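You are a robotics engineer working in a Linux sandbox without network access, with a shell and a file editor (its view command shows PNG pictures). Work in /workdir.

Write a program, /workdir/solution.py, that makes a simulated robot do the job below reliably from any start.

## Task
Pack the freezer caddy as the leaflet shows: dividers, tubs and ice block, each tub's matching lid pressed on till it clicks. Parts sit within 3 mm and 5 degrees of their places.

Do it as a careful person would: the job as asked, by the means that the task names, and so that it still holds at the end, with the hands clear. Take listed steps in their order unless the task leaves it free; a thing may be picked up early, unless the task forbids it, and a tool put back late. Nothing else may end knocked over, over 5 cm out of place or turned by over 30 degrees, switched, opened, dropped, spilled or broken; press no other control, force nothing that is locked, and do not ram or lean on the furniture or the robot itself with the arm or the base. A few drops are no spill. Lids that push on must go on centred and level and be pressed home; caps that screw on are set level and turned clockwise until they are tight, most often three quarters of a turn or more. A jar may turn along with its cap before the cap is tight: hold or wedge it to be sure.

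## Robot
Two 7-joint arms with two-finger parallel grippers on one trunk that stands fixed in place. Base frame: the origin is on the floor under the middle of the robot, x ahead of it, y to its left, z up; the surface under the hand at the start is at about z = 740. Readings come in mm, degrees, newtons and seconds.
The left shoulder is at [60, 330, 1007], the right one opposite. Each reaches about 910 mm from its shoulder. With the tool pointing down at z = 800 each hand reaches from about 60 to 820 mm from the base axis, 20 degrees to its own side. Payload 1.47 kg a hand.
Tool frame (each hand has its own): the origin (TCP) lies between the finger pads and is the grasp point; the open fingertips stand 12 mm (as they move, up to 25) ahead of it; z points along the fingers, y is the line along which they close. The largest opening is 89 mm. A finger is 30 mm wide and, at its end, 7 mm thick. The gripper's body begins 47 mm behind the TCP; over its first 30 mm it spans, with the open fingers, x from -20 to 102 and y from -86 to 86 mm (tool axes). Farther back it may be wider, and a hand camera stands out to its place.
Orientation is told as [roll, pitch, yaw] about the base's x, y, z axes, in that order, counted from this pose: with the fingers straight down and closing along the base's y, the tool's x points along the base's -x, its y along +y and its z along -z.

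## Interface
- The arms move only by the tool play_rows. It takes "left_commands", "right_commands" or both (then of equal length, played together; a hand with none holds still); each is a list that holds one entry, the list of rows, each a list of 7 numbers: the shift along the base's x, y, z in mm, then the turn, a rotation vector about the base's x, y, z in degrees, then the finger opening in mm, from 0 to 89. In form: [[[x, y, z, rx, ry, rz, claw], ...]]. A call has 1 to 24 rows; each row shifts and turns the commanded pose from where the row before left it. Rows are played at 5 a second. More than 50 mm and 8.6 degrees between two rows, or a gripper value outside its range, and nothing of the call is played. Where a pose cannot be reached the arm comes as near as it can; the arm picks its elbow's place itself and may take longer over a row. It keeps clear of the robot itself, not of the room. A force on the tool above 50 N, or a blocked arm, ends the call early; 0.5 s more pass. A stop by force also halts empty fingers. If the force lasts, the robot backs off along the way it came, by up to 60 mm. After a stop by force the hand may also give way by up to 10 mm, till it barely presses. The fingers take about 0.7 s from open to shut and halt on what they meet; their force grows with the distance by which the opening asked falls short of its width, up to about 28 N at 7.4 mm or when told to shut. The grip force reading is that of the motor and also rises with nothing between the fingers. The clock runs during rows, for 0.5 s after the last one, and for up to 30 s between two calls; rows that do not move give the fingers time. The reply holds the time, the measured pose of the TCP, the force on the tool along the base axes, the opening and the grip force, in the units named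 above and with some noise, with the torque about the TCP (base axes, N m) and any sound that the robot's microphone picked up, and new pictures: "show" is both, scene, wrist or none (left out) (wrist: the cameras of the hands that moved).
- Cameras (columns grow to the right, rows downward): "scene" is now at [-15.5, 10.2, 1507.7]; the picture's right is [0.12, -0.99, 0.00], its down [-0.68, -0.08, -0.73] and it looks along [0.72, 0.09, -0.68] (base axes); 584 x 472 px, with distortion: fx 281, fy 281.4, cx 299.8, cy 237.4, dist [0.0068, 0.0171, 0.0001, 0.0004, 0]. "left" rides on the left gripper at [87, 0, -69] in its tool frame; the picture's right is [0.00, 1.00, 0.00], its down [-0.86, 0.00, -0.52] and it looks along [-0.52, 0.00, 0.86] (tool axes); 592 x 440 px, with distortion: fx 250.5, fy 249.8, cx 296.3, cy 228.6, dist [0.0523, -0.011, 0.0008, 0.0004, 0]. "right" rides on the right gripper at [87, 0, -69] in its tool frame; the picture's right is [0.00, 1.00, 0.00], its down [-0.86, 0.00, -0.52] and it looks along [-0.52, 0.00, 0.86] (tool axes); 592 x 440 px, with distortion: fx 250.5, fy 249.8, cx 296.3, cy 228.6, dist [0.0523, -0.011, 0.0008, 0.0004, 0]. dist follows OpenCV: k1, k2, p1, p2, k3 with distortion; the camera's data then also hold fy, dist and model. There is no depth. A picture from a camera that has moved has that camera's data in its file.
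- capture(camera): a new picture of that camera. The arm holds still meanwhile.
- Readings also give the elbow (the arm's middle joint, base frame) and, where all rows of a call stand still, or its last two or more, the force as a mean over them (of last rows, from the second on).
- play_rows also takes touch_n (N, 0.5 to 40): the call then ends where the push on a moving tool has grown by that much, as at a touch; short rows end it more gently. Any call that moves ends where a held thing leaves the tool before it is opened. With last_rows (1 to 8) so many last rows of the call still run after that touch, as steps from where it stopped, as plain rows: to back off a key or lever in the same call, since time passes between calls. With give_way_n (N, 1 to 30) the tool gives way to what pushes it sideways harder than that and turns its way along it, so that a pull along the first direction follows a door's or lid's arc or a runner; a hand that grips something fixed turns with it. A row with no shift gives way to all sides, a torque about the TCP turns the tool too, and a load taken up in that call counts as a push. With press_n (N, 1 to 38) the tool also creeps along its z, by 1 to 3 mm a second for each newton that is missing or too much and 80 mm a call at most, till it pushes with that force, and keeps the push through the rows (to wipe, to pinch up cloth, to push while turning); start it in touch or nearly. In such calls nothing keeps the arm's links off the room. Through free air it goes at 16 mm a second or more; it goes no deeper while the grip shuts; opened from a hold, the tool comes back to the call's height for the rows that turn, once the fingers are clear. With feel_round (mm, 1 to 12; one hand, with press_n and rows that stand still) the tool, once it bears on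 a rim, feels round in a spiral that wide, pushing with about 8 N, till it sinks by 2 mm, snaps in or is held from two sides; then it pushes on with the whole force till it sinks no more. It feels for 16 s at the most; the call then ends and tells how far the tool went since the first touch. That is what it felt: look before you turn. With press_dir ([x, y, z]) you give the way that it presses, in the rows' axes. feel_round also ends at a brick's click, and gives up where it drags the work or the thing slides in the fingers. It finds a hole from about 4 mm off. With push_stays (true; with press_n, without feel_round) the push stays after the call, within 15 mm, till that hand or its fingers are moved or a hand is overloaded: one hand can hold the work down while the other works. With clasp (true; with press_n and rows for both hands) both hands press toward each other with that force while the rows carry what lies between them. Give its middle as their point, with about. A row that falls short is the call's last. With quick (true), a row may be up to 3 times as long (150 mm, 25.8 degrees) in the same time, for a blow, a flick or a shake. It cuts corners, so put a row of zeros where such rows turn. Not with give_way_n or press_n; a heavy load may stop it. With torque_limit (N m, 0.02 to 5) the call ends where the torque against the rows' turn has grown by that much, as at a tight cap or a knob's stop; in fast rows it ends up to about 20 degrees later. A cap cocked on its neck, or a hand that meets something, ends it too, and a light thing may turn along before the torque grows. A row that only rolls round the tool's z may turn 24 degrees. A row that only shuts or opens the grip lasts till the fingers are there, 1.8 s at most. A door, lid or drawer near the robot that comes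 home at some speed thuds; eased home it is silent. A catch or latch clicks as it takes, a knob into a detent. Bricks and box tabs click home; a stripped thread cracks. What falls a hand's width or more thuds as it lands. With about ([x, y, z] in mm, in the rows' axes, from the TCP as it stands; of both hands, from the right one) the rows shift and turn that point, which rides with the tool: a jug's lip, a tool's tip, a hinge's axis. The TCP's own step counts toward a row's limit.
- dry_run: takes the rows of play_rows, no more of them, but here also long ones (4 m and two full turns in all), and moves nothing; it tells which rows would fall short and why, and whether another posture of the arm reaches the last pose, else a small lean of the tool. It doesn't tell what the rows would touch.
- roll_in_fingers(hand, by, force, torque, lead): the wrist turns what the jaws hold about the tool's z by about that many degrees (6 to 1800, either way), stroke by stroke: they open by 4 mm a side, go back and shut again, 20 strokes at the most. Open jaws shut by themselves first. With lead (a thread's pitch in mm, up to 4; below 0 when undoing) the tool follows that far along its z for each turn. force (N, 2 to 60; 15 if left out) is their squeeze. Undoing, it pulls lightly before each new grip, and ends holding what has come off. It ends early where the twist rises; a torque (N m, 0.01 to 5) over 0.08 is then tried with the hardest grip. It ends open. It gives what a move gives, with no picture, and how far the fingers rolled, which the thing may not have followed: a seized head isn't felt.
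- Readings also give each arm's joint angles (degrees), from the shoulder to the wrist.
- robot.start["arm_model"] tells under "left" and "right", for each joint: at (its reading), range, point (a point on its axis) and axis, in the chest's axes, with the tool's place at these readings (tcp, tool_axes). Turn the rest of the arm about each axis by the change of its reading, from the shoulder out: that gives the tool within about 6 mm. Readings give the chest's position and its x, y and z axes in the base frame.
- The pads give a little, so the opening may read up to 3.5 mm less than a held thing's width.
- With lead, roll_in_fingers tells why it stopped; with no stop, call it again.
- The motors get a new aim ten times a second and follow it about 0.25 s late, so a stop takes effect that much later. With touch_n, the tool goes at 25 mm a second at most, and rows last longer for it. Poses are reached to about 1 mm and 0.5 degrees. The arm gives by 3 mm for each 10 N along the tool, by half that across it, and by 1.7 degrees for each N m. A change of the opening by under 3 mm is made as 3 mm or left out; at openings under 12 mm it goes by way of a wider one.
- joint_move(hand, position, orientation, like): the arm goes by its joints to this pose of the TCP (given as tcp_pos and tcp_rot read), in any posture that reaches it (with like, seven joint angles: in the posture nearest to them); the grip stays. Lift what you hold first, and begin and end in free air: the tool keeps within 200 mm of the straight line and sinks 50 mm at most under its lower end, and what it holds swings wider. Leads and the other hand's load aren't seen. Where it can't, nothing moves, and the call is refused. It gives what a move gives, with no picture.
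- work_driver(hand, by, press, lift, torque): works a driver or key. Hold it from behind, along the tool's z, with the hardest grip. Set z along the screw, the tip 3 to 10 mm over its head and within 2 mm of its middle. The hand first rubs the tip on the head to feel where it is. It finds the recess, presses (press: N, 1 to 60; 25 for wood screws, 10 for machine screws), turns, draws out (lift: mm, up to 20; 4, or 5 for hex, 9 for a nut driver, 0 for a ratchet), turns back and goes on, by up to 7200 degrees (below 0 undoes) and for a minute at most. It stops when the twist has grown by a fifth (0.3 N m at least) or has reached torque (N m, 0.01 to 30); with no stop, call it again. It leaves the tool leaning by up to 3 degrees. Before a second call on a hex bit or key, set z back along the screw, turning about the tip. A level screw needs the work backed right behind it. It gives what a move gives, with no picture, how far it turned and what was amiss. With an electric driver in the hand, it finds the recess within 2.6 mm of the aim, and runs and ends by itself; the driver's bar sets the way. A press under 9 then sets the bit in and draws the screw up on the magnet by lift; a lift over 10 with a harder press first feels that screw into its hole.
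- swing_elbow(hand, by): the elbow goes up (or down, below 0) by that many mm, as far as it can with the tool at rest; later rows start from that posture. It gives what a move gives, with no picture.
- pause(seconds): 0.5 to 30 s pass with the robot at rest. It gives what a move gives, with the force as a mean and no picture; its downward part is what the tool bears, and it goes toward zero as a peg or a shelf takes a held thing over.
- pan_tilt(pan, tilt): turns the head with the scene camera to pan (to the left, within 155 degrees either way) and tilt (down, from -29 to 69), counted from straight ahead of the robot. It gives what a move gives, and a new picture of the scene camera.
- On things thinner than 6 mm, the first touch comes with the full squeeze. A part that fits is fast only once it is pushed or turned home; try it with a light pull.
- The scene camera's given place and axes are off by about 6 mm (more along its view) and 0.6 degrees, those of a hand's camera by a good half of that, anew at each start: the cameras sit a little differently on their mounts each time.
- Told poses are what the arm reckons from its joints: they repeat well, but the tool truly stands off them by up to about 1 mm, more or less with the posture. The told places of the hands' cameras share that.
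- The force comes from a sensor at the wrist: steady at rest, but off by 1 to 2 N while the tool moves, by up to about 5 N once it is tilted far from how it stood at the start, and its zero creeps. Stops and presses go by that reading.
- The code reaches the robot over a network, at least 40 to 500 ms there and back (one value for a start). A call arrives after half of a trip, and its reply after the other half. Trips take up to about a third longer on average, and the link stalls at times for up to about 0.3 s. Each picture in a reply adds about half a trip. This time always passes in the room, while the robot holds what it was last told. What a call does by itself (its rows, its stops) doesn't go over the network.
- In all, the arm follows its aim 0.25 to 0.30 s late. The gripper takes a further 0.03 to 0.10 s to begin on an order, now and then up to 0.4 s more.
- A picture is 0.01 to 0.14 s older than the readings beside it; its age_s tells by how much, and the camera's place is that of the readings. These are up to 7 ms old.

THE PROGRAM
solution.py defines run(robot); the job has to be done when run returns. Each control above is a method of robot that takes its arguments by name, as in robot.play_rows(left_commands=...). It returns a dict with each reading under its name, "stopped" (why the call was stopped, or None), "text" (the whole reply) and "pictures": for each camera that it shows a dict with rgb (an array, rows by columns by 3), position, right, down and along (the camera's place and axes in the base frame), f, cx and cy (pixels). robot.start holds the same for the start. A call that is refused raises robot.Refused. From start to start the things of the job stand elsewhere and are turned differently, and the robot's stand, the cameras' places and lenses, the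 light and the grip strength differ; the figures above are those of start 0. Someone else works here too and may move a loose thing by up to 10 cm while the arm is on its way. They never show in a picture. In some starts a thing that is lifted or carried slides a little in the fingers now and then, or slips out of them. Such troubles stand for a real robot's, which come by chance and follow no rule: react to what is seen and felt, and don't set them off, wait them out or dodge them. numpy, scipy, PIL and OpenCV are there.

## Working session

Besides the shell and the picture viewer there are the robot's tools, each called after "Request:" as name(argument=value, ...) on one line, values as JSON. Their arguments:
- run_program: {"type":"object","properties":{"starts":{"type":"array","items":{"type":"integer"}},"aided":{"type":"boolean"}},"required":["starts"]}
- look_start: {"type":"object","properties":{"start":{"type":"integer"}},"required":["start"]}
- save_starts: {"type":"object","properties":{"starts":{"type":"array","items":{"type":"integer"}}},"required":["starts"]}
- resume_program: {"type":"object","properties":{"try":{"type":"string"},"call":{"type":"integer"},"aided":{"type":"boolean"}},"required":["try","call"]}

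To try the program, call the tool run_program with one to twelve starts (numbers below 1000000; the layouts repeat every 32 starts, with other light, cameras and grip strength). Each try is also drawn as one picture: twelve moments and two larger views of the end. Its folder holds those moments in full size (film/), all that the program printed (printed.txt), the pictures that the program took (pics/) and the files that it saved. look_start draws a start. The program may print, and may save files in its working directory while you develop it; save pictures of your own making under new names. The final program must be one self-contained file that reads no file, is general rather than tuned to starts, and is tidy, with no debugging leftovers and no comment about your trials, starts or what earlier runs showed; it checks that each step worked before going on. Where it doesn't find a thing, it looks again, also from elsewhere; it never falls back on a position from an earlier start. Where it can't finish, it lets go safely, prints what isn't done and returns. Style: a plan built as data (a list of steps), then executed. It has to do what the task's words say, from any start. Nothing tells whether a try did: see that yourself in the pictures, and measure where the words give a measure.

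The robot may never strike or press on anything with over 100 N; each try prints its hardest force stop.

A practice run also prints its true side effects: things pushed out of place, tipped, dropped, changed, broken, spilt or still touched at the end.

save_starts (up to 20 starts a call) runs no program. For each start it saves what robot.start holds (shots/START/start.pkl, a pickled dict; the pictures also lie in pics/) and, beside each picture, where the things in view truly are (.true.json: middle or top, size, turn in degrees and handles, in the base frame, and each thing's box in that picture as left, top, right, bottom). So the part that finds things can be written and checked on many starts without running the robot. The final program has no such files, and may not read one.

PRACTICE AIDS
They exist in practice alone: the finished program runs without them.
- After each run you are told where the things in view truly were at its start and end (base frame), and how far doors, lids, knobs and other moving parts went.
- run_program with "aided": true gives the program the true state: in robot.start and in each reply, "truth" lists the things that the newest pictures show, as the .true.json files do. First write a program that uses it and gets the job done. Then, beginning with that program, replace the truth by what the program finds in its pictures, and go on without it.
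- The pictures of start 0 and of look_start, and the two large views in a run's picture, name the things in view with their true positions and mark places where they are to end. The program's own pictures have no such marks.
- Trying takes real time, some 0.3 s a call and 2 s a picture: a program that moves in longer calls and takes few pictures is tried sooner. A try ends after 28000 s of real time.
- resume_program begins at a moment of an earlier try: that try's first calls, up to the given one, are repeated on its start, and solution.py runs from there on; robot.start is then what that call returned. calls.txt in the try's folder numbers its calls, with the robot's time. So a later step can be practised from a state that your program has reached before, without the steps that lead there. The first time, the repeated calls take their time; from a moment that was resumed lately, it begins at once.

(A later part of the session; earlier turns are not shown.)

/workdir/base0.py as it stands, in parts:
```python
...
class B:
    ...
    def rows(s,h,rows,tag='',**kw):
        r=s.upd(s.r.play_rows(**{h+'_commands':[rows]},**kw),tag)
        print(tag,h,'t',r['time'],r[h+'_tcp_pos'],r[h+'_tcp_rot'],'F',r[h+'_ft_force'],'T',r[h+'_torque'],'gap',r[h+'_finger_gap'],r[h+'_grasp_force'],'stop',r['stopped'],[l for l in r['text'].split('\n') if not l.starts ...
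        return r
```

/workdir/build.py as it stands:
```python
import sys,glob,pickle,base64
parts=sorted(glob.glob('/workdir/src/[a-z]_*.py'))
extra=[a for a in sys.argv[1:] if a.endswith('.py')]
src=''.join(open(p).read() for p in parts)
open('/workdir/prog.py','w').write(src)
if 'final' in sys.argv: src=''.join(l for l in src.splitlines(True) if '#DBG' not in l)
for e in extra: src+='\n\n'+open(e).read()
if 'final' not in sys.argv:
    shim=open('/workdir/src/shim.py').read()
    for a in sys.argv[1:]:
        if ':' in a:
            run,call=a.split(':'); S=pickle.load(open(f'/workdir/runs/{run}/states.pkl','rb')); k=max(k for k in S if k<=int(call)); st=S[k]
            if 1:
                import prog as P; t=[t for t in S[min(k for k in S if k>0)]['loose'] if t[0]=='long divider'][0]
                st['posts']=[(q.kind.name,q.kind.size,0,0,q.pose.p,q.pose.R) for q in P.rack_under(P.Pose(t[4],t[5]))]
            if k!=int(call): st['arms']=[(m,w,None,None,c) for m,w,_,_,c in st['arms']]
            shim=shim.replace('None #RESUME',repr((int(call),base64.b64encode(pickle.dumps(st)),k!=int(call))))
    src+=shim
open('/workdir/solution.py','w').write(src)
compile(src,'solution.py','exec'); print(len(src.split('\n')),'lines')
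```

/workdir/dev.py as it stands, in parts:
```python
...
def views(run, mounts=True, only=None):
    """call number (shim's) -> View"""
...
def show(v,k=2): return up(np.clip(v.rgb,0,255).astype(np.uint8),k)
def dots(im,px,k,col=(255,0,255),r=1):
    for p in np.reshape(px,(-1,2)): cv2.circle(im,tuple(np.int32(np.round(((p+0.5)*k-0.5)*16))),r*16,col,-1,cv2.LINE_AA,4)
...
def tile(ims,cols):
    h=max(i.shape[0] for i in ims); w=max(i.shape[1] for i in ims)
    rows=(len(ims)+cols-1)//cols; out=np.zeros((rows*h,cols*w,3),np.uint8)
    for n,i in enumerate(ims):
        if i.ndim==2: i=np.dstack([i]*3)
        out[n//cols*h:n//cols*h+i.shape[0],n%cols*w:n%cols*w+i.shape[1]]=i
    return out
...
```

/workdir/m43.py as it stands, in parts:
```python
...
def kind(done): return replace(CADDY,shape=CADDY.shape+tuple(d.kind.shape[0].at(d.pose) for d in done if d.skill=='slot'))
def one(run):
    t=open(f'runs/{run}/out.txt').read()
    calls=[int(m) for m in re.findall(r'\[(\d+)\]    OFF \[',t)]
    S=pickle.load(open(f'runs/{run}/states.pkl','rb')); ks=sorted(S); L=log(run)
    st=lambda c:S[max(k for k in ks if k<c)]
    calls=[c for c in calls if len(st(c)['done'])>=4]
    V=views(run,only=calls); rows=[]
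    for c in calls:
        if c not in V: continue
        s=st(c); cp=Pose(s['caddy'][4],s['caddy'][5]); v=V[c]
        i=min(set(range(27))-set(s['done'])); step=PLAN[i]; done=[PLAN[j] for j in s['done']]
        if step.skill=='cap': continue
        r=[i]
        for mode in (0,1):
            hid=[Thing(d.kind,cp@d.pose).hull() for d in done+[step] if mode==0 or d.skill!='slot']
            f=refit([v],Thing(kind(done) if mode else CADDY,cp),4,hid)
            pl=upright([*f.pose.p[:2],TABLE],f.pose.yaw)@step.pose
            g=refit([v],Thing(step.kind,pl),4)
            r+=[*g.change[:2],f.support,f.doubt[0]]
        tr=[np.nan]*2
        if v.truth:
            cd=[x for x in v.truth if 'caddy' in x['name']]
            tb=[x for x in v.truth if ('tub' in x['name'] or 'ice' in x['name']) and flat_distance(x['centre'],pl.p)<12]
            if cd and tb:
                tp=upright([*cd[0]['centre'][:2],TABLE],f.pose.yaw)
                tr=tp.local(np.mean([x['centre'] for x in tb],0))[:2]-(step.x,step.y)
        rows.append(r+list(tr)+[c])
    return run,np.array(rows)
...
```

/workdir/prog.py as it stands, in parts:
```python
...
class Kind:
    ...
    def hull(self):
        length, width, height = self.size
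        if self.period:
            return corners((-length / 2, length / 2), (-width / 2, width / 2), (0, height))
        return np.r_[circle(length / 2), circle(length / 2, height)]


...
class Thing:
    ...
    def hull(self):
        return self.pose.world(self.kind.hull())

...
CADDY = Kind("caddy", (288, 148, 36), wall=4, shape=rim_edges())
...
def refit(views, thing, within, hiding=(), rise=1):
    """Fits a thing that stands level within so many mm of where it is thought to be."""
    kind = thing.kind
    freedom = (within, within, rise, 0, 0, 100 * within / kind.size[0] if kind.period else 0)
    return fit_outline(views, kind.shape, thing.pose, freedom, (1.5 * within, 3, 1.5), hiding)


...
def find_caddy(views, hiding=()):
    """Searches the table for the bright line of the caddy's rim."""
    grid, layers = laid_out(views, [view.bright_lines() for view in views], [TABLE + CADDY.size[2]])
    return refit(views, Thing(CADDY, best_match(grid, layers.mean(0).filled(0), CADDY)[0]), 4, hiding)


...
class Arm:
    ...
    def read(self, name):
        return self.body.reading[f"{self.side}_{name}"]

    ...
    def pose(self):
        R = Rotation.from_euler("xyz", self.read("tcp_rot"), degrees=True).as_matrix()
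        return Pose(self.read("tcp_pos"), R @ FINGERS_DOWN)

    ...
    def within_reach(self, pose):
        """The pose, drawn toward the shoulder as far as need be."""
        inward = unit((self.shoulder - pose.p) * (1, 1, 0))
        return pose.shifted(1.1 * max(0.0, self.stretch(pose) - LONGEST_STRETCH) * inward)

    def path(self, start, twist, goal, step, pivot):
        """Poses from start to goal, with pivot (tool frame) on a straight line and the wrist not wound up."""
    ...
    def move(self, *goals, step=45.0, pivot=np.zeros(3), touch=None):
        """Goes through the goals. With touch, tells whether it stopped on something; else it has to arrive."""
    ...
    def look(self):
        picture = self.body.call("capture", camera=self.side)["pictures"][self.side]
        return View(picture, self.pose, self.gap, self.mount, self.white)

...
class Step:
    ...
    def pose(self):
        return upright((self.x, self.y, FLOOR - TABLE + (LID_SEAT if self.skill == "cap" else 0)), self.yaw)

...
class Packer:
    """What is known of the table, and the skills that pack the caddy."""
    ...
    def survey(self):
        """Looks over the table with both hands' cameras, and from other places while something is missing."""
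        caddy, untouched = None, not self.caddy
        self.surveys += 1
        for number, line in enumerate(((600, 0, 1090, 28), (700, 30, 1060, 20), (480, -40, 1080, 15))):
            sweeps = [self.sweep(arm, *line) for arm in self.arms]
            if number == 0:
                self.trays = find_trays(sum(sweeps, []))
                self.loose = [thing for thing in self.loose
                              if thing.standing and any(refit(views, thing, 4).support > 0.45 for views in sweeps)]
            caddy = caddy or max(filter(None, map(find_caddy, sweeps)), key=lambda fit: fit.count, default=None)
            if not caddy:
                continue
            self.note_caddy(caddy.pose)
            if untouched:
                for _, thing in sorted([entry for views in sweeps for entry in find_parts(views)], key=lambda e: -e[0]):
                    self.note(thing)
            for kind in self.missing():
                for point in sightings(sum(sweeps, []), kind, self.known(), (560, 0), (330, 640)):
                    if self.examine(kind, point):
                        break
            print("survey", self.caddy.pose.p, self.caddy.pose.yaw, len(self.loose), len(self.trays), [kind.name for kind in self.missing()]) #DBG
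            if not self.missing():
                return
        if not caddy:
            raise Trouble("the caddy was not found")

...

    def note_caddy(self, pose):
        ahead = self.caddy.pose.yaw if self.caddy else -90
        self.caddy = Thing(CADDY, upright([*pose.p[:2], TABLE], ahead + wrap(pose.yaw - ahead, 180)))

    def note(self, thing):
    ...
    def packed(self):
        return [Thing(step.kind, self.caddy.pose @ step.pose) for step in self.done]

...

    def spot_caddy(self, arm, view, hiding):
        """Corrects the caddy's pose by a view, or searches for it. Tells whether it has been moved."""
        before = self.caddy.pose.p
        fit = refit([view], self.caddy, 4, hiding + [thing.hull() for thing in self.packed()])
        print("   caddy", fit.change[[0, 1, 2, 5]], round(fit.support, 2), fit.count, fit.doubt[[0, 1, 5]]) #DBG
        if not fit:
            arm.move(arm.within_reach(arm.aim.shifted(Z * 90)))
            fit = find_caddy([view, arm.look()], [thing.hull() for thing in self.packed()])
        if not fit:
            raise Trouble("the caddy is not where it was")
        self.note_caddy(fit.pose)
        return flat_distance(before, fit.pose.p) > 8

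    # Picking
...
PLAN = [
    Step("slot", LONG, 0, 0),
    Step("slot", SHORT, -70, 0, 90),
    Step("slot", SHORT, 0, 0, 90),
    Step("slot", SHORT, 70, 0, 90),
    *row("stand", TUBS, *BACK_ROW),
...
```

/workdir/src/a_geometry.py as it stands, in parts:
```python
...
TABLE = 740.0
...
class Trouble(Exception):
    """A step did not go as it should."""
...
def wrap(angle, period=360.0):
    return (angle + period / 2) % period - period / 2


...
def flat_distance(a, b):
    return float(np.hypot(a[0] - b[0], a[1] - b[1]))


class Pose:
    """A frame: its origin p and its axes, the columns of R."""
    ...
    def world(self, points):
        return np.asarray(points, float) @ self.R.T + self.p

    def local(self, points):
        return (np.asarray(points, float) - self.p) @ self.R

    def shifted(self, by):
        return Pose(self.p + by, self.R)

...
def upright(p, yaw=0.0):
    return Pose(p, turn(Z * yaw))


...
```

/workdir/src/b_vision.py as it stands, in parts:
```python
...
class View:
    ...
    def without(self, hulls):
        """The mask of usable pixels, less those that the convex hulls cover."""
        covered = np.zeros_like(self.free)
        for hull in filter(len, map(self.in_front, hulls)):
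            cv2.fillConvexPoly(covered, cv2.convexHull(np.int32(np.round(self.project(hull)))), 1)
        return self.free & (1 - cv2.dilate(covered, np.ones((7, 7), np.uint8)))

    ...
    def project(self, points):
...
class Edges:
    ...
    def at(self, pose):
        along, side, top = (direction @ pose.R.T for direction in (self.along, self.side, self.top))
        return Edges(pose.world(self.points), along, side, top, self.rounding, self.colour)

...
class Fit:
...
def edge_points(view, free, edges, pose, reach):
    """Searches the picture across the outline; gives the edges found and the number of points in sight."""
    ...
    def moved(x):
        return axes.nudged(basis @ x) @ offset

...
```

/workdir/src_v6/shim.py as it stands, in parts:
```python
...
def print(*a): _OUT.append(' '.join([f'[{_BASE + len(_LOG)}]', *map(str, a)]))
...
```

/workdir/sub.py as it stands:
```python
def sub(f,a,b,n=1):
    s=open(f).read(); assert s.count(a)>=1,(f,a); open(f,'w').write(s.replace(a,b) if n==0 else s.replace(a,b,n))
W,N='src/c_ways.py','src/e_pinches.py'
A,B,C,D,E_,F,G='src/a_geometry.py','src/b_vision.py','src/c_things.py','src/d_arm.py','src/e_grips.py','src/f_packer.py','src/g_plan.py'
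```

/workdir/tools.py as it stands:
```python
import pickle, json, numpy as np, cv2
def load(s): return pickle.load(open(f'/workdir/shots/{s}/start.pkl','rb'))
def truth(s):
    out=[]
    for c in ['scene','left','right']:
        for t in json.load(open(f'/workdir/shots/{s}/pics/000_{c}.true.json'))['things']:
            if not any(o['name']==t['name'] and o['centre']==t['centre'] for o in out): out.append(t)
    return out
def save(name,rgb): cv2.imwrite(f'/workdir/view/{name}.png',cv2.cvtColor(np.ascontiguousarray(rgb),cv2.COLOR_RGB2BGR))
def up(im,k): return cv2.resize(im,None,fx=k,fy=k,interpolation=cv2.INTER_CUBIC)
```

```bash
cd /workdir && cat > m45.py <<'E'
import re,glob,sys,numpy as np
S=[]
for b in sys.argv[1:]:
  for d in sorted(glob.glob(f'runs/{b}*')):
    ls=open(d+'/out.txt').read().splitlines(); st=''
    for i,l in enumerate(ls):
        if 'STEP' in l: st=l.split()[2]
        m=re.search(r'caddy \[(.*?)\] (\S+) (\d+) \[(.*?)\]',l)
        if m:
            S.append(float(m[2]))
            if float(m[2])<0.72: print(d[5:],st,re.sub(' +',' ',l),'=>',re.sub(' +',' ',ls[i+1])[:70])
print(len(S),np.percentile(S,[1,2,5,10,50]))
E
python3 m45.py 028 029 030
```

```text
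028_start44 2 [142] caddy [-0.08 -0.67 -1.18 -0.03] 0.69 235 [0.09 0.07 0.05] => [142] OFF [ 0.5 -0.07 -0.81 -0.02] 1.0 42
028_start44 17 [546] caddy [ 0. -0.17 -1.34 0.04] 0.66 41 [4. 0.14 0.15] => [546] tub [-0.25 -0.29 -1.59] 0.94 60
028_start44 17 [552] caddy [ 0.47 0.11 -1.28 0.02] 0.6 39 [0.46 0.15 0.16] => [552] tub [-1.42 -1.26 -1.47] 0.91 58
028_start46 0 [77] caddy [0. 0. 0. 0.] 0.0 0 [4. 4. 1.39] => [81] in hand [-0.74 0.44 -0.44 0. 0. 0.05] 0.88 38
028_start46 0 [85] caddy [0. 0. 0. 0.] 0.0 0 [4. 4. 1.39] => [89] in hand [ 0.29 -0.69 -0.44 0. 0. -0.03] 0.82 36
028_start46 0 [93] caddy [0. 0. 0. 0.] 0.0 0 [4. 4. 1.39] => [97] in hand [ 0.15 0.49 -0.41 0. 0. -0.05] 0.88 38
028_start46 0 [101] caddy [0. 0. 0. 0.] 0.0 0 [4. 4. 1.39] => [105] in hand [ 0.34 -0.02 -0.38 0. 0. -0. ] 0.84 37
028_start46 0 [152] caddy [0. 0. 0. 0.] 0.0 0 [4. 4. 1.39] => [156] in hand [ 0.63 -0.31 -0.2 0. 0. -0. ] 0.95 39
028_start46 2 [220] caddy [ 0.74 -0.11 -0.92 -0. ] 0.66 234 [0.09 0.09 0.05] => [220] OFF [ 0.09 0.04 -0.51 -0.02] 1.0 42
028_start46 3 [245] caddy [ 0.57 -0.53 -0.89 -0.06] 0.54 194 [0.08 0.1 0.05] => [247] OFF [ 0.76 0.34 -0.44 -0.11] 1.0 42
028_start51 5 [195] caddy [0.75 0.42 0.74 0.01] 0.68 108 [0.32 0.1 0.11] => [197] in hand [ 0.2 0.08 0.54 0. 0. -0.02] 0.93 40 slid [ 1.07 0.1 -0.
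028_start51 6 [212] caddy [-0.21 0.16 -1.31 -0.02] 0.71 136 [0.15 0.08 0.06] => [214] in hand [ 0.22 0.07 0.17 0. 0. -0.01] 0.91 41 slid [ 1.12 0.06 -
028_start51 7 [229] caddy [ 0.37 -0.13 -0.73 0.1 ] 0.55 131 [0.08 0.1 0.05] => [233] in hand [ 0.25 -0.47 0.45 0. 0. 0. ] 0.96 43 slid [ 1.12 -0.5 -0
028_start51 9 [281] caddy [-0. 0.18 0.53 0.1 ] 0.71 109 [4. 0.08 0.08] => [281] tub [ 0.72 -0.71 -0.6 ] 0.69 44
028_start51 9 [287] caddy [-0. 0.24 0.26 -0.03] 0.7 105 [4. 0.08 0.08] => [287] tub [-0.39 -1.42 -0.39] 0.78 50
028_start51 12 [370] caddy [-1.84 -0.48 -1.04 0.34] 0.71 99 [0.18 0.18 0.1 ] => [372] in hand [ 0.16 0.14 0.33 0. 0. -0.03] 1.0 42 slid [ 1.01 0.13 -0
028_start51 13 [387] caddy [-0.12 0.39 -0.9 -0.03] 0.7 69 [0.61 0.11 0.1 ] => [389] in hand [-0.32 0.02 0.62 0. 0. -0.04] 0.95 39 slid [ 0.94 0.03 -
028_start51 17 [550] caddy [-0. -0.05 -0.84 0. ] 0.67 41 [4. 0.15 0.14] => [550] tub [ 1.5 0.01 -1.44] 0.81 52
028_start51 17 [556] caddy [ 0. -0.15 -0.94 0.03] 0.68 41 [4. 0.14 0.14] => [556] tub [ 1.58 -1.17 -1.51] 0.86 55
028_start52 4 [183] caddy [-1.87 0.86 -0.53 0.04] 0.7 114 [0.24 0.14 0.11] => [185] in hand [0.5 0.38 0.1 0. 0. 0.03] 0.98 46 slid [ 1.17 0.39 -1.02
028_start52 10 [301] caddy [-1.16 -0.08 0.09 -0.03] 0.67 84 [0.55 0.11 0.09] => [301] tub [ 1.59 -0.66 -1.2 ] 0.95 61
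028_start52 11 [321] caddy [ 0.57 0.14 -0.09 0.01] 0.62 70 [0.23 0.27 0.16] => [321] tub [ 0.98 -0.31 -0.89] 0.97 62
028_start54 4 [176] caddy [-0.1 0.11 -0.11 0.03] 0.66 108 [0.24 0.14 0.11] => [178] in hand [0.11 0.26 0.23 0. 0. 0.03] 0.98 42 slid [ 0.57 0.26 -0.
028_start54 11 [320] caddy [ 0.09 -0.18 -0.58 0.09] 0.65 73 [0.25 0.26 0.15] => [320] tub [ 0.6 -0.26 -1.39] 0.83 53
028_start54 17 [455] caddy [-0.85 -0.59 -0.12 0.05] 0.63 47 [0.34 0.27 0.29] => [455] tub [-0.06 0.71 -1.46] 0.83 53
028_start54 18 [483] caddy [ 2.89 0.9 -0.12 -0.02] 0.66 54 [0.23 0.45 0.14] => [485] in hand [0.2 0.78 0.29 0. 0. 0.05] 0.82 46 slid [0.97 0.77 0.51 
028_start55 19 [539] caddy [-1.7 2.21 -0.07 -0.03] 0.68 36 [0.53 0.41 0.15] => [539] OFF [ 0.99 0.46 -0.87 0. ] 1.0 68
028_start55 24 [560] caddy [-0.58 0.09 -0.62 -0.1 ] 0.71 51 [0.37 0.11 0.13] => [560] OFF [0.33 1.81 0.24 0. ] 1.0 68
029_start56 0 [77] caddy [ 0.92 -0.03 -0.1 -0.16] 0.7 188 [0.34 0.08 0.06] => [79] in hand [1.03 0.02 0.06 0. 0. 0.02] 1.0 59
029_start56 2 [128] caddy [ 0.7 0.34 -0.78 0.16] 0.59 212 [0.08 0.07 0.04] => [130] in hand [ 0. 0.47 0.07 0. 0. -0.1 ] 0.95 42
029_start56 2 [143] caddy [ 0.21 -1.68 -0.81 -0.07] 0.66 234 [0.1 0.06 0.05] => [143] OFF [ 1.08 -0.41 -0.48 -0.11] 1.0 42
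029_start56 3 [153] caddy [-0.32 0.59 -0.92 -0.1 ] 0.69 239 [0.1 0.07 0.05] => [155] in hand [-0.37 -0.21 -0.24 0. 0. -0.03] 0.95 39
029_start56 3 [159] caddy [-1.37 -1.04 -1.03 -0.19] 0.69 237 [0.1 0.07 0.05] => [161] in hand [-0.1 0.17 -0.19 0. 0. 0.04] 0.98 41
029_start56 3 [165] caddy [-0.02 -1.05 -1. -0.14] 0.66 230 [0.11 0.08 0.05] => [167] in hand [-0.09 -0.23 -0.16 0. 0. 0.04] 0.95 38
029_start56 3 [180] caddy [-0.07 -1.36 -0.63 -0.12] 0.65 225 [0.1 0.07 0.05] => [180] OFF [ 1.06 -0.46 -0.3 0.07] 1.0 42
029_start56 5 [239] caddy [ 0.15 0.98 -1.02 0.15] 0.62 96 [0.33 0.1 0.12] => [241] in hand [0.26 0.05 0.51 0. 0. 0.03] 0.88 37 slid [ 1.04 0.15 -0.
029_start56 6 [256] caddy [-1.09 -0.3 -1.07 0.12] 0.61 109 [0.42 0.12 0.08] => [258] in hand [-0.76 0.15 0.15 0. 0. 0.01] 0.84 36 slid [ 0.28 0.1 -1.
029_start56 7 [273] caddy [ 0.11 -0.27 -0.34 0.02] 0.6 140 [0.09 0.1 0.05] => [275] in hand [-0.49 0.23 0.11 0. 0. 0.04] 0.87 39 slid [ 0.25 0.21 -1
029_start56 13 [416] caddy [-0.75 0.02 -0.8 -0.02] 0.64 58 [0.77 0.11 0.1 ] => [418] in hand [-0.18 0.14 0.52 0. 0. -0.02] 0.95 38 slid [ 0.94 0.26 -
029_start56 14 [433] caddy [-0.02 -0.26 -0.08 0.06] 0.68 86 [0.24 0.09 0.07] => [435] in hand [-0.26 -0.35 0.95 0. 0. -0. ] 1.0 40 slid [-0.12 -0.32 0
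029_start56 15 [452] caddy [-0.41 -0.68 -0.06 -0.11] 0.67 54 [0.48 0.45 0.12] => [452] tub [-0.84 -2.01 -1.71] 0.92 58
029_start56 16 [477] caddy [ 0. 0.32 -1.09 -0.04] 0.63 52 [4. 0.1 0.11] => [477] tub [-1.88 -0.29 -0.64] 0.91 58
029_start56 17 [503] caddy [-1.22 -0.57 -0.97 0.13] 0.61 41 [0.4 0.15 0.16] => [503] tub [ 0.51 -0.79 -1.27] 0.94 58
029_start59 0 [92] caddy [-0.16 1.04 -1.55 0.47] 0.71 197 [0.4 0.09 0.06] => [92] OFF [-0.39 -0.25 -1.54 -0.35] 0.98 91
029_start59 1 [102] caddy [-0.55 -0.67 -1.5 -0.41] 0.64 239 [0.1 0.07 0.05] => [104] in hand [ 0.65 0.19 -0.78 0. 0. 0.04] 0.93 38
029_start59 1 [117] caddy [-0.9 3.69 -1.15 -0.11] 0.71 277 [0.1 0.06 0.05] => [117] OFF [-1.04 0.68 -0.66 -0.12] 1.0 42
029_start59 4 [177] caddy [-0.11 0.88 -2.1 0.22] 0.58 94 [0.25 0.17 0.12] => [179] in hand [-0.04 -0.25 0.25 0. 0. -0.04] 1.0 43 slid [ 0.57 -0.23 
029_start59 4 [184] caddy [ 0.05 0.1 -2.11 -0.1 ] 0.64 135 [0.16 0.13 0.09] => [184] OFF [ 0.51 -0.06 -1.41 0. ] 1.0 64
029_start59 5 [194] caddy [-0.07 0.58 -0.67 0.44] 0.63 114 [0.43 0.12 0.09] => [196] in hand [-0.24 0.44 0.33 0. 0. 0.03] 1.0 43 slid [ 0.53 0.41 -0.
029_start59 5 [201] caddy [ 0.44 0.1 -1.57 -0.21] 0.7 178 [0.21 0.08 0.05] => [201] OFF [-0.36 -0.35 -1.78 0. ] 1.0 64
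029_start59 6 [246] caddy [-0.92 -0.6 -0.9 0.41] 0.68 108 [0.29 0.1 0.12] => [248] in hand [ 0.06 -0.2 0.11 0. 0. -0. ] 1.0 42 slid [ 0.83 -0.22 -0
029_start59 8 [333] caddy [ 0.03 -1.59 -1.82 -0.03] 0.63 126 [0.08 0.1 0.05] => [333] tub [ 1.16 0.21 -1.99] 1.0 64
029_start59 9 [360] caddy [ 0.46 0.08 -1.89 0.18] 0.67 100 [0.41 0.09 0.08] => [360] tub [-0.23 -0.06 -2.09] 0.97 62
029_start59 10 [386] caddy [-0.61 -1.09 -0.92 -0.34] 0.59 89 [0.37 0.08 0.08] => [386] tub [-1.22 1.11 -1.08] 0.94 60
029_start59 10 [392] caddy [-0.23 0.06 -0.86 0.03] 0.58 91 [0.37 0.08 0.08] => [392] tub [-1. 0.99 -1.02] 0.94 60
029_start59 11 [420] caddy [-0.1 0.65 -1.45 0.02] 0.71 76 [0.16 0.25 0.14] => [420] tub [ 0.69 1.15 -1.51] 1.0 64
029_start59 13 [463] caddy [-0.18 -0.21 -0.99 0.18] 0.69 82 [0.16 0.13 0.08] => [465] in hand [-0.21 0.31 0.35 0. 0. -0.01] 0.97 39 slid [ 0.82 0.32 -
029_start59 13 [470] caddy [ 0.34 -0.18 -0.61 -0.08] 0.66 102 [0.16 0.12 0.08] => [470] OFF [-0.25 -0.59 -1.44 0. ] 0.87 54
029_start59 20 [648] caddy [ 0.25 -0.08 -0.06 0.05] 0.68 50 [0.37 0.26 0.19] => [648] OFF [-1.06 -0.91 0.62 0.19] 0.84 74
029_start60 18 [507] caddy [ 0.18 -1.35 0.03 0.13] 0.68 57 [0.22 0.46 0.13] => [509] in hand [-0.93 -0.01 0.8 0. 0. 0.12] 1.0 58 slid [-0.39 0.01 1.3
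029_start63 21 [552] caddy [ 0.36 1. -1.06 -0.09] 0.68 84 [0.24 0.07 0.06] => [552] OFF [ 1.78 -2.94 -1.06 0. ] 1.0 67
029_start64 4 [181] caddy [-0.1 0.07 0.11 0.06] 0.67 111 [0.23 0.13 0.11] => [183] in hand [-0.2 -0.33 0.47 0. 0. -0.02] 0.97 56 slid [-0.22 -0.32 
029_start64 16 [522] caddy [-1.31 -0.85 0.15 -0.24] 0.69 52 [0.58 0.2 0.28] => [522] tub [ 1.42 0.66 -0.88] 0.89 57
029_start64 17 [571] caddy [-0.94 -0.39 0.06 -0.06] 0.71 50 [0.33 0.12 0.17] => [571] tub [ 1.14 -0.3 -0.4 ] 0.95 60
029_start64 21 [629] caddy [ 0.32 1.43 0.35 -0.09] 0.61 68 [0.24 0.08 0.07] => [629] OFF [-0.03 0.59 0.21 0. ] 1.0 66
029_start65 11 [331] caddy [-0.28 0.53 -0.06 -0.1 ] 0.56 62 [0.28 0.27 0.16] => [331] tub [ 1.35 0.4 -0.89] 1.0 64
029_start66 1 [115] caddy [-0.02 -0.87 -2.13 0.14] 0.69 203 [0.12 0.11 0.06] => [115] OFF [-0.39 0.11 -0.76 0. ] 1.0 42
029_start66 18 [505] caddy [ 0.04 -0.5 0.09 0.14] 0.68 115 [0.12 0.14 0.07] => [505] OFF [ 0.78 0.37 -0.88 -0.09] 0.8 65
029_start67 16 [444] caddy [-1.43 0.22 0.45 0.03] 0.65 44 [0.54 0.22 0.31] => [444] tub [ 2.35 -0.74 -1.91] 0.89 57
030_start57 2 [142] caddy [ 0.18 0.59 0.4 -0.01] 0.55 188 [0.13 0.08 0.05] => [142] OFF [-0.11 1.03 -0.47 -0.28] 1.0 42
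030_start57 3 [166] caddy [0.26 0.33 0.43 0.09] 0.69 170 [0.12 0.13 0.06] => [166] OFF [-0.24 0.41 -0.37 -0.11] 1.0 42
030_start57 8 [247] caddy [ 0.73 -0.75 -0.05 -0.01] 0.69 156 [0.08 0.06 0.04] => [247] tub [ 0.77 0.02 -1.17] 1.0 64
030_start57 11 [384] caddy [ 0.27 -0.41 0.14 0.11] 0.61 66 [0.23 0.29 0.16] => [384] tub [ 2.52 -0.53 -1.08] 0.97 62
030_start57 11 [390] caddy [ 0.14 0.21 0.21 -0.02] 0.6 67 [0.21 0.28 0.16] => [390] tub [ 3.47 -1.44 -1.02] 0.97 62
030_start68 3 [167] caddy [ 0.63 0.28 -0.28 -0.03] 0.71 254 [0.1 0.08 0.04] => [167] OFF [ 0.01 0.28 -0.39 0.1 ] 1.0 42
030_start68 4 [177] caddy [0.15 0.07 0.59 0.07] 0.68 107 [0.23 0.15 0.11] => [179] in hand [0.49 0.27 0.77 0. 0. 0.02] 1.0 45 slid [ 0.96 0.24 -0.0
030_start69 25 [545] caddy [-0.7 0.2 0.51 0.06] 0.54 95 [0.19 0.11 0.08] => [547] OFF [ 2.02 0. -0.58 0. ] 1.0 67
030_start72 1 [120] caddy [-0.08 0.87 -0.46 -0.06] 0.69 269 [0.11 0.07 0.04] => [120] OFF [ 0.08 0.72 -0.56 -0.09] 1.0 42
030_start72 8 [254] caddy [ 2.05 -1.41 -0.31 0.01] 0.7 157 [0.07 0.06 0.04] => [254] tub [ 0.42 -0.36 -1.11] 1.0 64
030_start72 9 [281] caddy [-0.18 0.16 -0.2 -0.06] 0.7 126 [0.51 0.06 0.06] => [281] tub [ 1.7 -0.79 -1.03] 1.0 64
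030_start72 11 [341] caddy [-0.01 0.07 -0.74 -0.04] 0.7 72 [0.24 0.26 0.15] => [341] tub [ 0.87 -0.57 -1.2 ] 1.0 64
030_start73 16 [501] caddy [ 0.41 -0.79 0.05 0.11] 0.63 48 [0.5 0.19 0.28] => [501] tub [ 1.71 -0.02 -1.34] 0.95 61
030_start74 8 [307] caddy [ 0.83 -0.4 -1.15 0.03] 0.66 65 [0.27 0.29 0.16] => [307] tub [-0.21 -0.36 -1.31] 1.0 64
030_start77 4 [174] caddy [-0.19 -0.2 0.17 0.05] 0.69 106 [0.21 0.15 0.11] => [176] in hand [0.12 0.04 0.54 0. 0. 0.04] 1.0 44 slid [ 0.91 0.01 -0.6
030_start77 5 [191] caddy [ 0.29 -0.06 0.06 -0.02] 0.71 106 [0.42 0.1 0.09] => [193] in hand [-0.17 -0.04 0.68 0. 0. -0.02] 1.0 41 slid [ 0.65 -0.03 
1486 [0.6    0.64   0.7025 0.77   0.91  ]
```

```bash
cd /workdir && cat > m46.py <<'E'
import sys
from dev import *
ims=[]
for a in sys.argv[1:]:
    run,c=a.split(':'); c=int(c)
    v=views(run,only=[c])[c]; S=pickle.load(open(f'runs/{run}/states.pkl','rb'))
    s=S[max(k for k in S if k<c)]; cp=Pose(s['caddy'][4],s['caddy'][5]); done=[PLAN[j] for j in s['done']]
    hid=[Thing(d.kind,cp@d.pose).hull() for d in done]
    f=refit([v],Thing(CADDY,cp),4,hid); print(a,f.change,f.support,f.count)
    im=show(v,1.5)
    for e in CADDY.shape:
        r,n=edge_points(v,v.without(hid),e,f.pose,1.5)
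        if r is None: continue
        _,pts,px,nm=r; ok=np.abs(((v.project(f.pose.world(pts))-px)*nm).sum(1))<1.2
        dots(im,px[ok],1.5,(0,255,0)); dots(im,px[~ok],1.5,(255,0,0))
    ims.append(im)
save('a',tile(ims,2))
E
python3 m46.py 029_start59:117 029_start56:159 028_start46:77 028_start51:229
```

```text
029_start59:117 [-1.43  3.01 -1.12  0.    0.   -0.51] 0.71571072319202 287
029_start56:159 [-1.69 -0.54 -0.98  0.    0.   -0.32] 0.6807909604519774 241
028_start46:77 [ 0.37  0.65 -1.16  0.    0.    0.13] 0.7792792792792793 173
028_start51:229 [ 0.37 -0.15 -0.71  0.    0.    0.09] 0.48363636363636364 133
```

View /workdir/view/a.png

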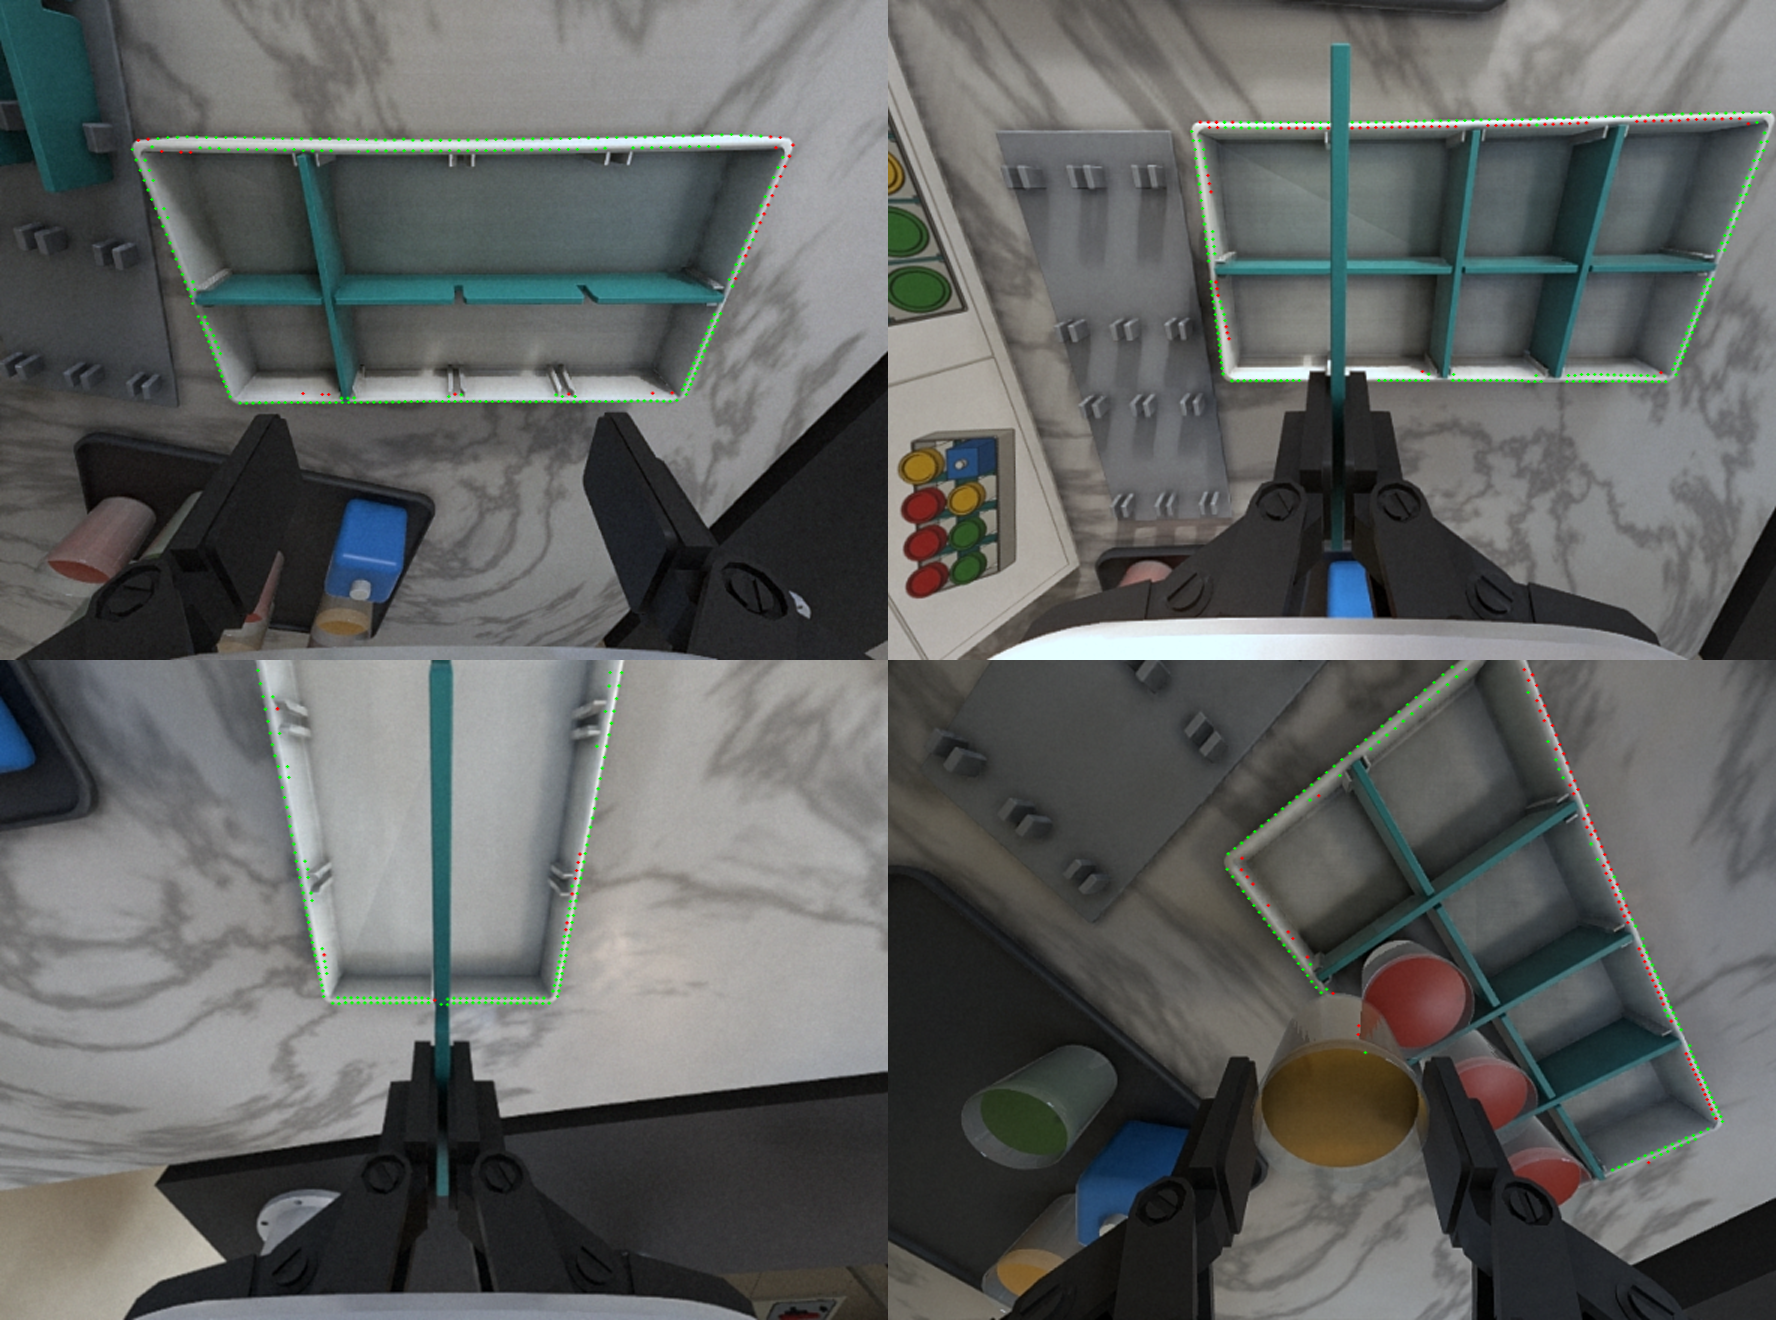

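```bash
cd /workdir && python3 - <<'E'
from sub import *
sub(F,'''    def note_caddy(self, pose):
        ahead = self.caddy.pose.yaw if self.caddy else -90
        self.caddy = Thing(CADDY, upright([*pose.p[:2], TABLE], ahead + wrap(pose.yaw - ahead, 180)))
''','''    def caddy_at(self, pose):
        """The caddy, which looks the same both ways round, at this pose and facing as it did before."""
        ahead = self.caddy.pose.yaw if self.caddy else -90
        return Thing(CADDY, upright([*pose.p[:2], TABLE], ahead + wrap(pose.yaw - ahead, 180)))
''')
sub(F,'''            self.note_caddy(caddy.pose)
''','''            self.caddy = self.caddy_at(caddy.pose)
''')
sub(F,'''    def spot_caddy(self, arm, view, hiding):
        """Corrects the caddy's pose by a view, or searches for it. Tells whether it has been moved."""
        before = self.caddy.pose.p
        fit = refit([view], self.caddy, 4, hiding + [thing.hull() for thing in self.packed()])
        print("   caddy", fit.change[[0, 1, 2, 5]], round(fit.support, 2), fit.count, fit.doubt[[0, 1, 5]]) #DBG
        if not fit:
            arm.move(arm.within_reach(arm.aim.shifted(Z * 90)))
            fit = find_caddy([view, arm.look()], [thing.hull() for thing in self.packed()])
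        if not fit:
            raise Trouble("the caddy is not where it was")
        self.note_caddy(fit.pose)
        return flat_distance(before, fit.pose.p) > 8
''','''    def fit_caddy(self, views, guess, hiding):
        """Fits the caddy together with its dividers, which are seen where the tubs hide its walls."""
        dividers = tuple(step.kind.shape[0].at(step.pose) for step in self.done if step.skill == "slot")
        contents = [(guess @ step.pose).world(step.kind.hull()) for step in self.done if step.skill != "slot"]
        return refit(views, Thing(replace(CADDY, shape=CADDY.shape + dividers), guess), 4, hiding + contents)

    def spot_caddy(self, arm, view, hiding):
        """Corrects the caddy's pose by a view, or searches for it. Tells whether it has been moved."""
        before = self.caddy.pose
        fit = self.fit_caddy([view], before, hiding)
        print("   caddy", fit.change[[0, 1, 2, 5]], round(fit.support, 2), fit.count, fit.doubt[[0, 1, 5]]) #DBG
        if not fit or fit.support < 0.65:
            arm.move(arm.within_reach(arm.aim.shifted(Z * 90)))
            views = [view, arm.look()]
            fits = [self.fit_caddy(views, guess, hiding) for guess in (before, self.caddy_at(find_caddy(views).pose).pose)]
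            print("   second look", [(before.local(f.pose.p), round(f.support, 2)) for f in fits]) #DBG
            fit = max(filter(None, fits + [fit]), key=lambda fit: fit.count, default=None)
        if not fit:
            raise Trouble("the caddy is not where it was")
        self.caddy = self.caddy_at(fit.pose)
        return flat_distance(before.p, fit.pose.p) > 8
''')
E
grep -n "find_caddy\|note_caddy" src/*.py *.py | grep -v "^prog\|^solution" | cut -c1-150; grep -h -A3 "caddy \[" runs/02[5-9]*/out.txt runs/030*/out.txt | grep -c "is not where"; grep -l "caddy is not where" runs/*/out.txt
```

```text
src/c_things.py:127:def find_caddy(views, hiding=()):
src/f_packer.py:116:            caddy = caddy or max(filter(None, map(find_caddy, sweeps)), key=lambda fit: fit.count, default=None)
src/f_packer.py:198:            fits = [self.fit_caddy(views, guess, hiding) for guess in (before, self.caddy_at(find_caddy(views).pose).pose)]
m30.py:16:    f=find_caddy([V[a],V[b]]); print(a,f.pose.p,f.pose.yaw,f.support)
m38.py:9:    S=pickle.load(open(r+'/states.pkl','rb')); c0=S[min(k for k in S if k>0)]['caddy']; c=max(filter(None,map(find_caddy,(V[:4],V[4:]))),key=
1
runs/018_start17/out.txt
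```

```bash
cd /workdir && python3 - <<'E'
from sub import *
sub(F,'''            fits = [self.fit_caddy(views, guess, hiding) for guess in (before, self.caddy_at(find_caddy(views).pose).pose)]
            print("   second look", [(before.local(f.pose.p), round(f.support, 2)) for f in fits]) #DBG
            fit = max(filter(None, fits + [fit]), key=lambda fit: fit.count, default=None)
''','''            found = self.caddy_at(find_caddy(views).pose).pose
            fits = [fit, self.fit_caddy(views, before, hiding), self.fit_caddy(views, found, hiding)]
            print("   second look", [(before.local(f.pose.p), round(f.support, 2)) for f in fits]) #DBG
            fit = max(filter(None, fits), key=lambda fit: fit.count, default=None)
''')
sub(C,"def find_caddy(views, hiding=()):","def find_caddy(views):")
sub(C,"CADDY)[0]), 4, hiding)","CADDY)[0]), 4)")
E
python3 build.py >/dev/null; cat > m47.py <<'E'
# false locks when the caddy is thought to be elsewhere, lengthwise
import sys,re
from dev import *
D=(0,5,8,12,20,35,70)
def one(run):
    t=open(f'runs/{run}/out.txt').read()
    calls=[int(m) for m in re.findall(r'\[(\d+)\]    OFF \[',t)][::2]
    S=pickle.load(open(f'runs/{run}/states.pkl','rb')); ks=sorted(S)
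    st=lambda c:S[max(k for k in ks if k<c)]
    V=views(run,only=calls); rows=[]
    for c in calls:
        if c not in V: continue
        s=st(c); cp=Pose(s['caddy'][4],s['caddy'][5]); v=V[c]
        i=min(set(range(27))-set(s['done'])); step=PLAN[i]
        p=Packer.__new__(Packer); p.done=[PLAN[j] for j in s['done']]; p.caddy=Thing(CADDY,cp)
        hid=lambda g:[(g@step.pose).world(step.kind.hull())]
        f0=p.fit_caddy([v],cp,hid(cp)); r=[i]
        for d in D:
            g=f0.pose@Pose((d*np.random.choice((-1,1)),0,0)); g.p[2]=TABLE
            f=p.fit_caddy([v],g,hid(g)); r+=[flat_distance(f.pose.p,f0.pose.p),f.support]
        g=p.caddy_at(find_caddy([v]).pose).pose; f=p.fit_caddy([v],g,hid(g)); r+=[flat_distance(f.pose.p,f0.pose.p),f.support]
        rows.append(r)
    return np.array(rows)
if __name__=='__main__':
    from multiprocessing import Pool
    runs=[os.path.basename(d) for b in sys.argv[1:] for d in sorted(glob.glob(f'runs/{b}*')) if 'STEP 26' in open(d+'/out.txt').read()]
    with Pool(2) as p: A=np.concatenate(p.map(one,runs))
    for name,m in (('slot',A[:,0]<4),('stand',(A[:,0]>=4)&(A[:,0]<19)),('check',A[:,0]>=19)):
        a=A[m]; print(name,len(a))
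        for k,d in enumerate(D+('search',)):
            e,s=a[:,1+2*k],a[:,2+2*k]; w=e>1.5
            print('  ',d,'wrong',w.sum(),'with support >.55/.65/.75:',[(s[w]>x).sum() for x in (.55,.65,.75)],'right <.65/.75',[(s[~w]<x).sum() for x in (.65,.75)])
E
time OMP_NUM_THREADS=1 python3 m47.py 029 030_start7 2>&1 | grep -v Warn | sed 's/np.int64//g'
```

```text
slot 40
   0 wrong 0 with support >.55/.65/.75: [(0), (0), (0)] right <.65/.75 [(0), (2)]
   5 wrong 0 with support >.55/.65/.75: [(0), (0), (0)] right <.65/.75 [(0), (2)]
   8 wrong 16 with support >.55/.65/.75: [(11), (5), (3)] right <.65/.75 [(0), (1)]
   12 wrong 32 with support >.55/.65/.75: [(25), (15), (9)] right <.65/.75 [(0), (1)]
   20 wrong 40 with support >.55/.65/.75: [(34), (21), (10)] right <.65/.75 [(0), (0)]
   35 wrong 40 with support >.55/.65/.75: [(27), (10), (8)] right <.65/.75 [(0), (0)]
   70 wrong 40 with support >.55/.65/.75: [(26), (12), (2)] right <.65/.75 [(0), (0)]
   search wrong 0 with support >.55/.65/.75: [(0), (0), (0)] right <.65/.75 [(0), (2)]
stand 84
   0 wrong 0 with support >.55/.65/.75: [(0), (0), (0)] right <.65/.75 [(0), (1)]
   5 wrong 3 with support >.55/.65/.75: [(3), (1), (0)] right <.65/.75 [(0), (0)]
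   8 wrong 72 with support >.55/.65/.75: [(53), (21), (4)] right <.65/.75 [(0), (0)]
   12 wrong 84 with support >.55/.65/.75: [(66), (28), (1)] right <.65/.75 [(0), (0)]
   20 wrong 84 with support >.55/.65/.75: [(51), (28), (0)] right <.65/.75 [(0), (0)]
   35 wrong 84 with support >.55/.65/.75: [(45), (14), (0)] right <.65/.75 [(0), (0)]
   70 wrong 84 with support >.55/.65/.75: [(80), (58), (26)] right <.65/.75 [(0), (0)]
   search wrong 8 with support >.55/.65/.75: [(6), (5), (4)] right <.65/.75 [(0), (1)]
check 105
   0 wrong 0 with support >.55/.65/.75: [(0), (0), (0)] right <.65/.75 [(0), (1)]
   5 wrong 45 with support >.55/.65/.75: [(45), (22), (2)] right <.65/.75 [(1), (1)]
   8 wrong 105 with support >.55/.65/.75: [(78), (40), (2)] right <.65/.75 [(0), (0)]
   12 wrong 105 with support >.55/.65/.75: [(71), (27), (0)] right <.65/.75 [(0), (0)]
   20 wrong 105 with support >.55/.65/.75: [(54), (6), (0)] right <.65/.75 [(0), (0)]
   35 wrong 105 with support >.55/.65/.75: [(29), (4), (0)] right <.65/.75 [(0), (0)]
   70 wrong 105 with support >.55/.65/.75: [(103), (84), (43)] right <.65/.75 [(0), (0)]
   search wrong 82 with support >.55/.65/.75: [(58), (26), (9)] right <.65/.75 [(0), (0)]
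real	4m21.572s
user	7m44.539s
sys	0m3.781s
```

```bash
cd /workdir && cat > m48.py <<'E'
import glob,pickle,os,numpy as np,re
n=0
for d in sorted(glob.glob('runs/0[123]*')):
    if not os.path.exists(d+'/states.pkl') or d[5:8]<'018': continue
    S=pickle.load(open(d+'/states.pkl','rb')); n+=1; p=None
    for k in sorted(S):
        c=S[k]['caddy']
        if not c: continue
        if p is not None and np.linalg.norm(c[4]-p)>8: print(d[5:],k,'done',len(S[k]['done']),np.round(c[4]-p),S[k].get('shifted'))
        p=c[4]
print(n)
E
python3 m48.py; grep -c "not where it was" runs/02[289]*/out.txt runs/030*/out.txt | grep -v ":0" | tr '\n' ' '; grep -h "not where it was" runs/02[289]*/out.txt runs/030*/out.txt | cut -c1-120
```

```text
021_start0 282 done 0 [-57.  -7.   0.] None
023_start43 191 done 2 [-32.  -2.   0.] True
024_start102 290 done 4 [-33.   0.   0.] True
024_start103 196 done 0 [-8.  1.  0.] False
026_start110 263 done 2 [-31.   6.   0.] True
026_start124 179 done 1 [-32.  -3.   0.] True
027_start127 317 done 3 [-32.   1.   0.] True
116
runs/022_start32/out.txt:1 runs/028_start55/out.txt:1 runs/029_start56/out.txt:1 runs/029_start59/out.txt:1 runs/029_start61/out.txt:1 runs/029_start62/out.txt:1 runs/029_start63/out.txt:1 runs/029_start64/out.txt:1 runs/029_start67/out.txt:1 runs/030_start57/out.txt:1 runs/030_start71/out.txt:1 runs/030_start76/out.txt:1 [423] Trouble with the yellow lid at 105, 35 mm from the caddy's middle: the yellow lid is not where it was
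[400] Trouble with the green lid at -105, -35 mm from the caddy's middle: the green lid is not where it was
[199] Trouble with the tomato tub at -35, 35 mm from the caddy's middle: the tomato tub is not where it was
[551] Trouble with the yellow lid at 35, -35 mm from the caddy's middle: the yellow lid is not where it was
[491] Trouble with the ice block at 105, -35 mm from the caddy's middle: the ice block is not where it was
[423] Trouble with the broth tub at 35, -35 mm from the caddy's middle: the broth tub is not where it was
[206] Trouble with the tomato tub at 35, 35 mm from the caddy's middle: the tomato tub is not where it was
[534] Trouble with the yellow lid at 35, -35 mm from the caddy's middle: the yellow lid is not where it was
[491] Trouble with the ice block at 105, -35 mm from the caddy's middle: the ice block is not where it was
[489] Trouble with the green lid at -35, -35 mm from the caddy's middle: the green lid is not where it was
[337] Trouble with the spinach tub at -105, -35 mm from the caddy's middle: the spinach tub is not where it was
[354] Trouble with the spinach tub at -105, -35 mm from the caddy's middle: the spinach tub is not where it was
```

```bash
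cd /workdir && sed -i 's/if not fit or fit.support < 0.65:/if not fit or fit.support < 0.7:/' src/f_packer.py && python3 build.py && python3 -c "import solution"
```

```text
1931 lines
```

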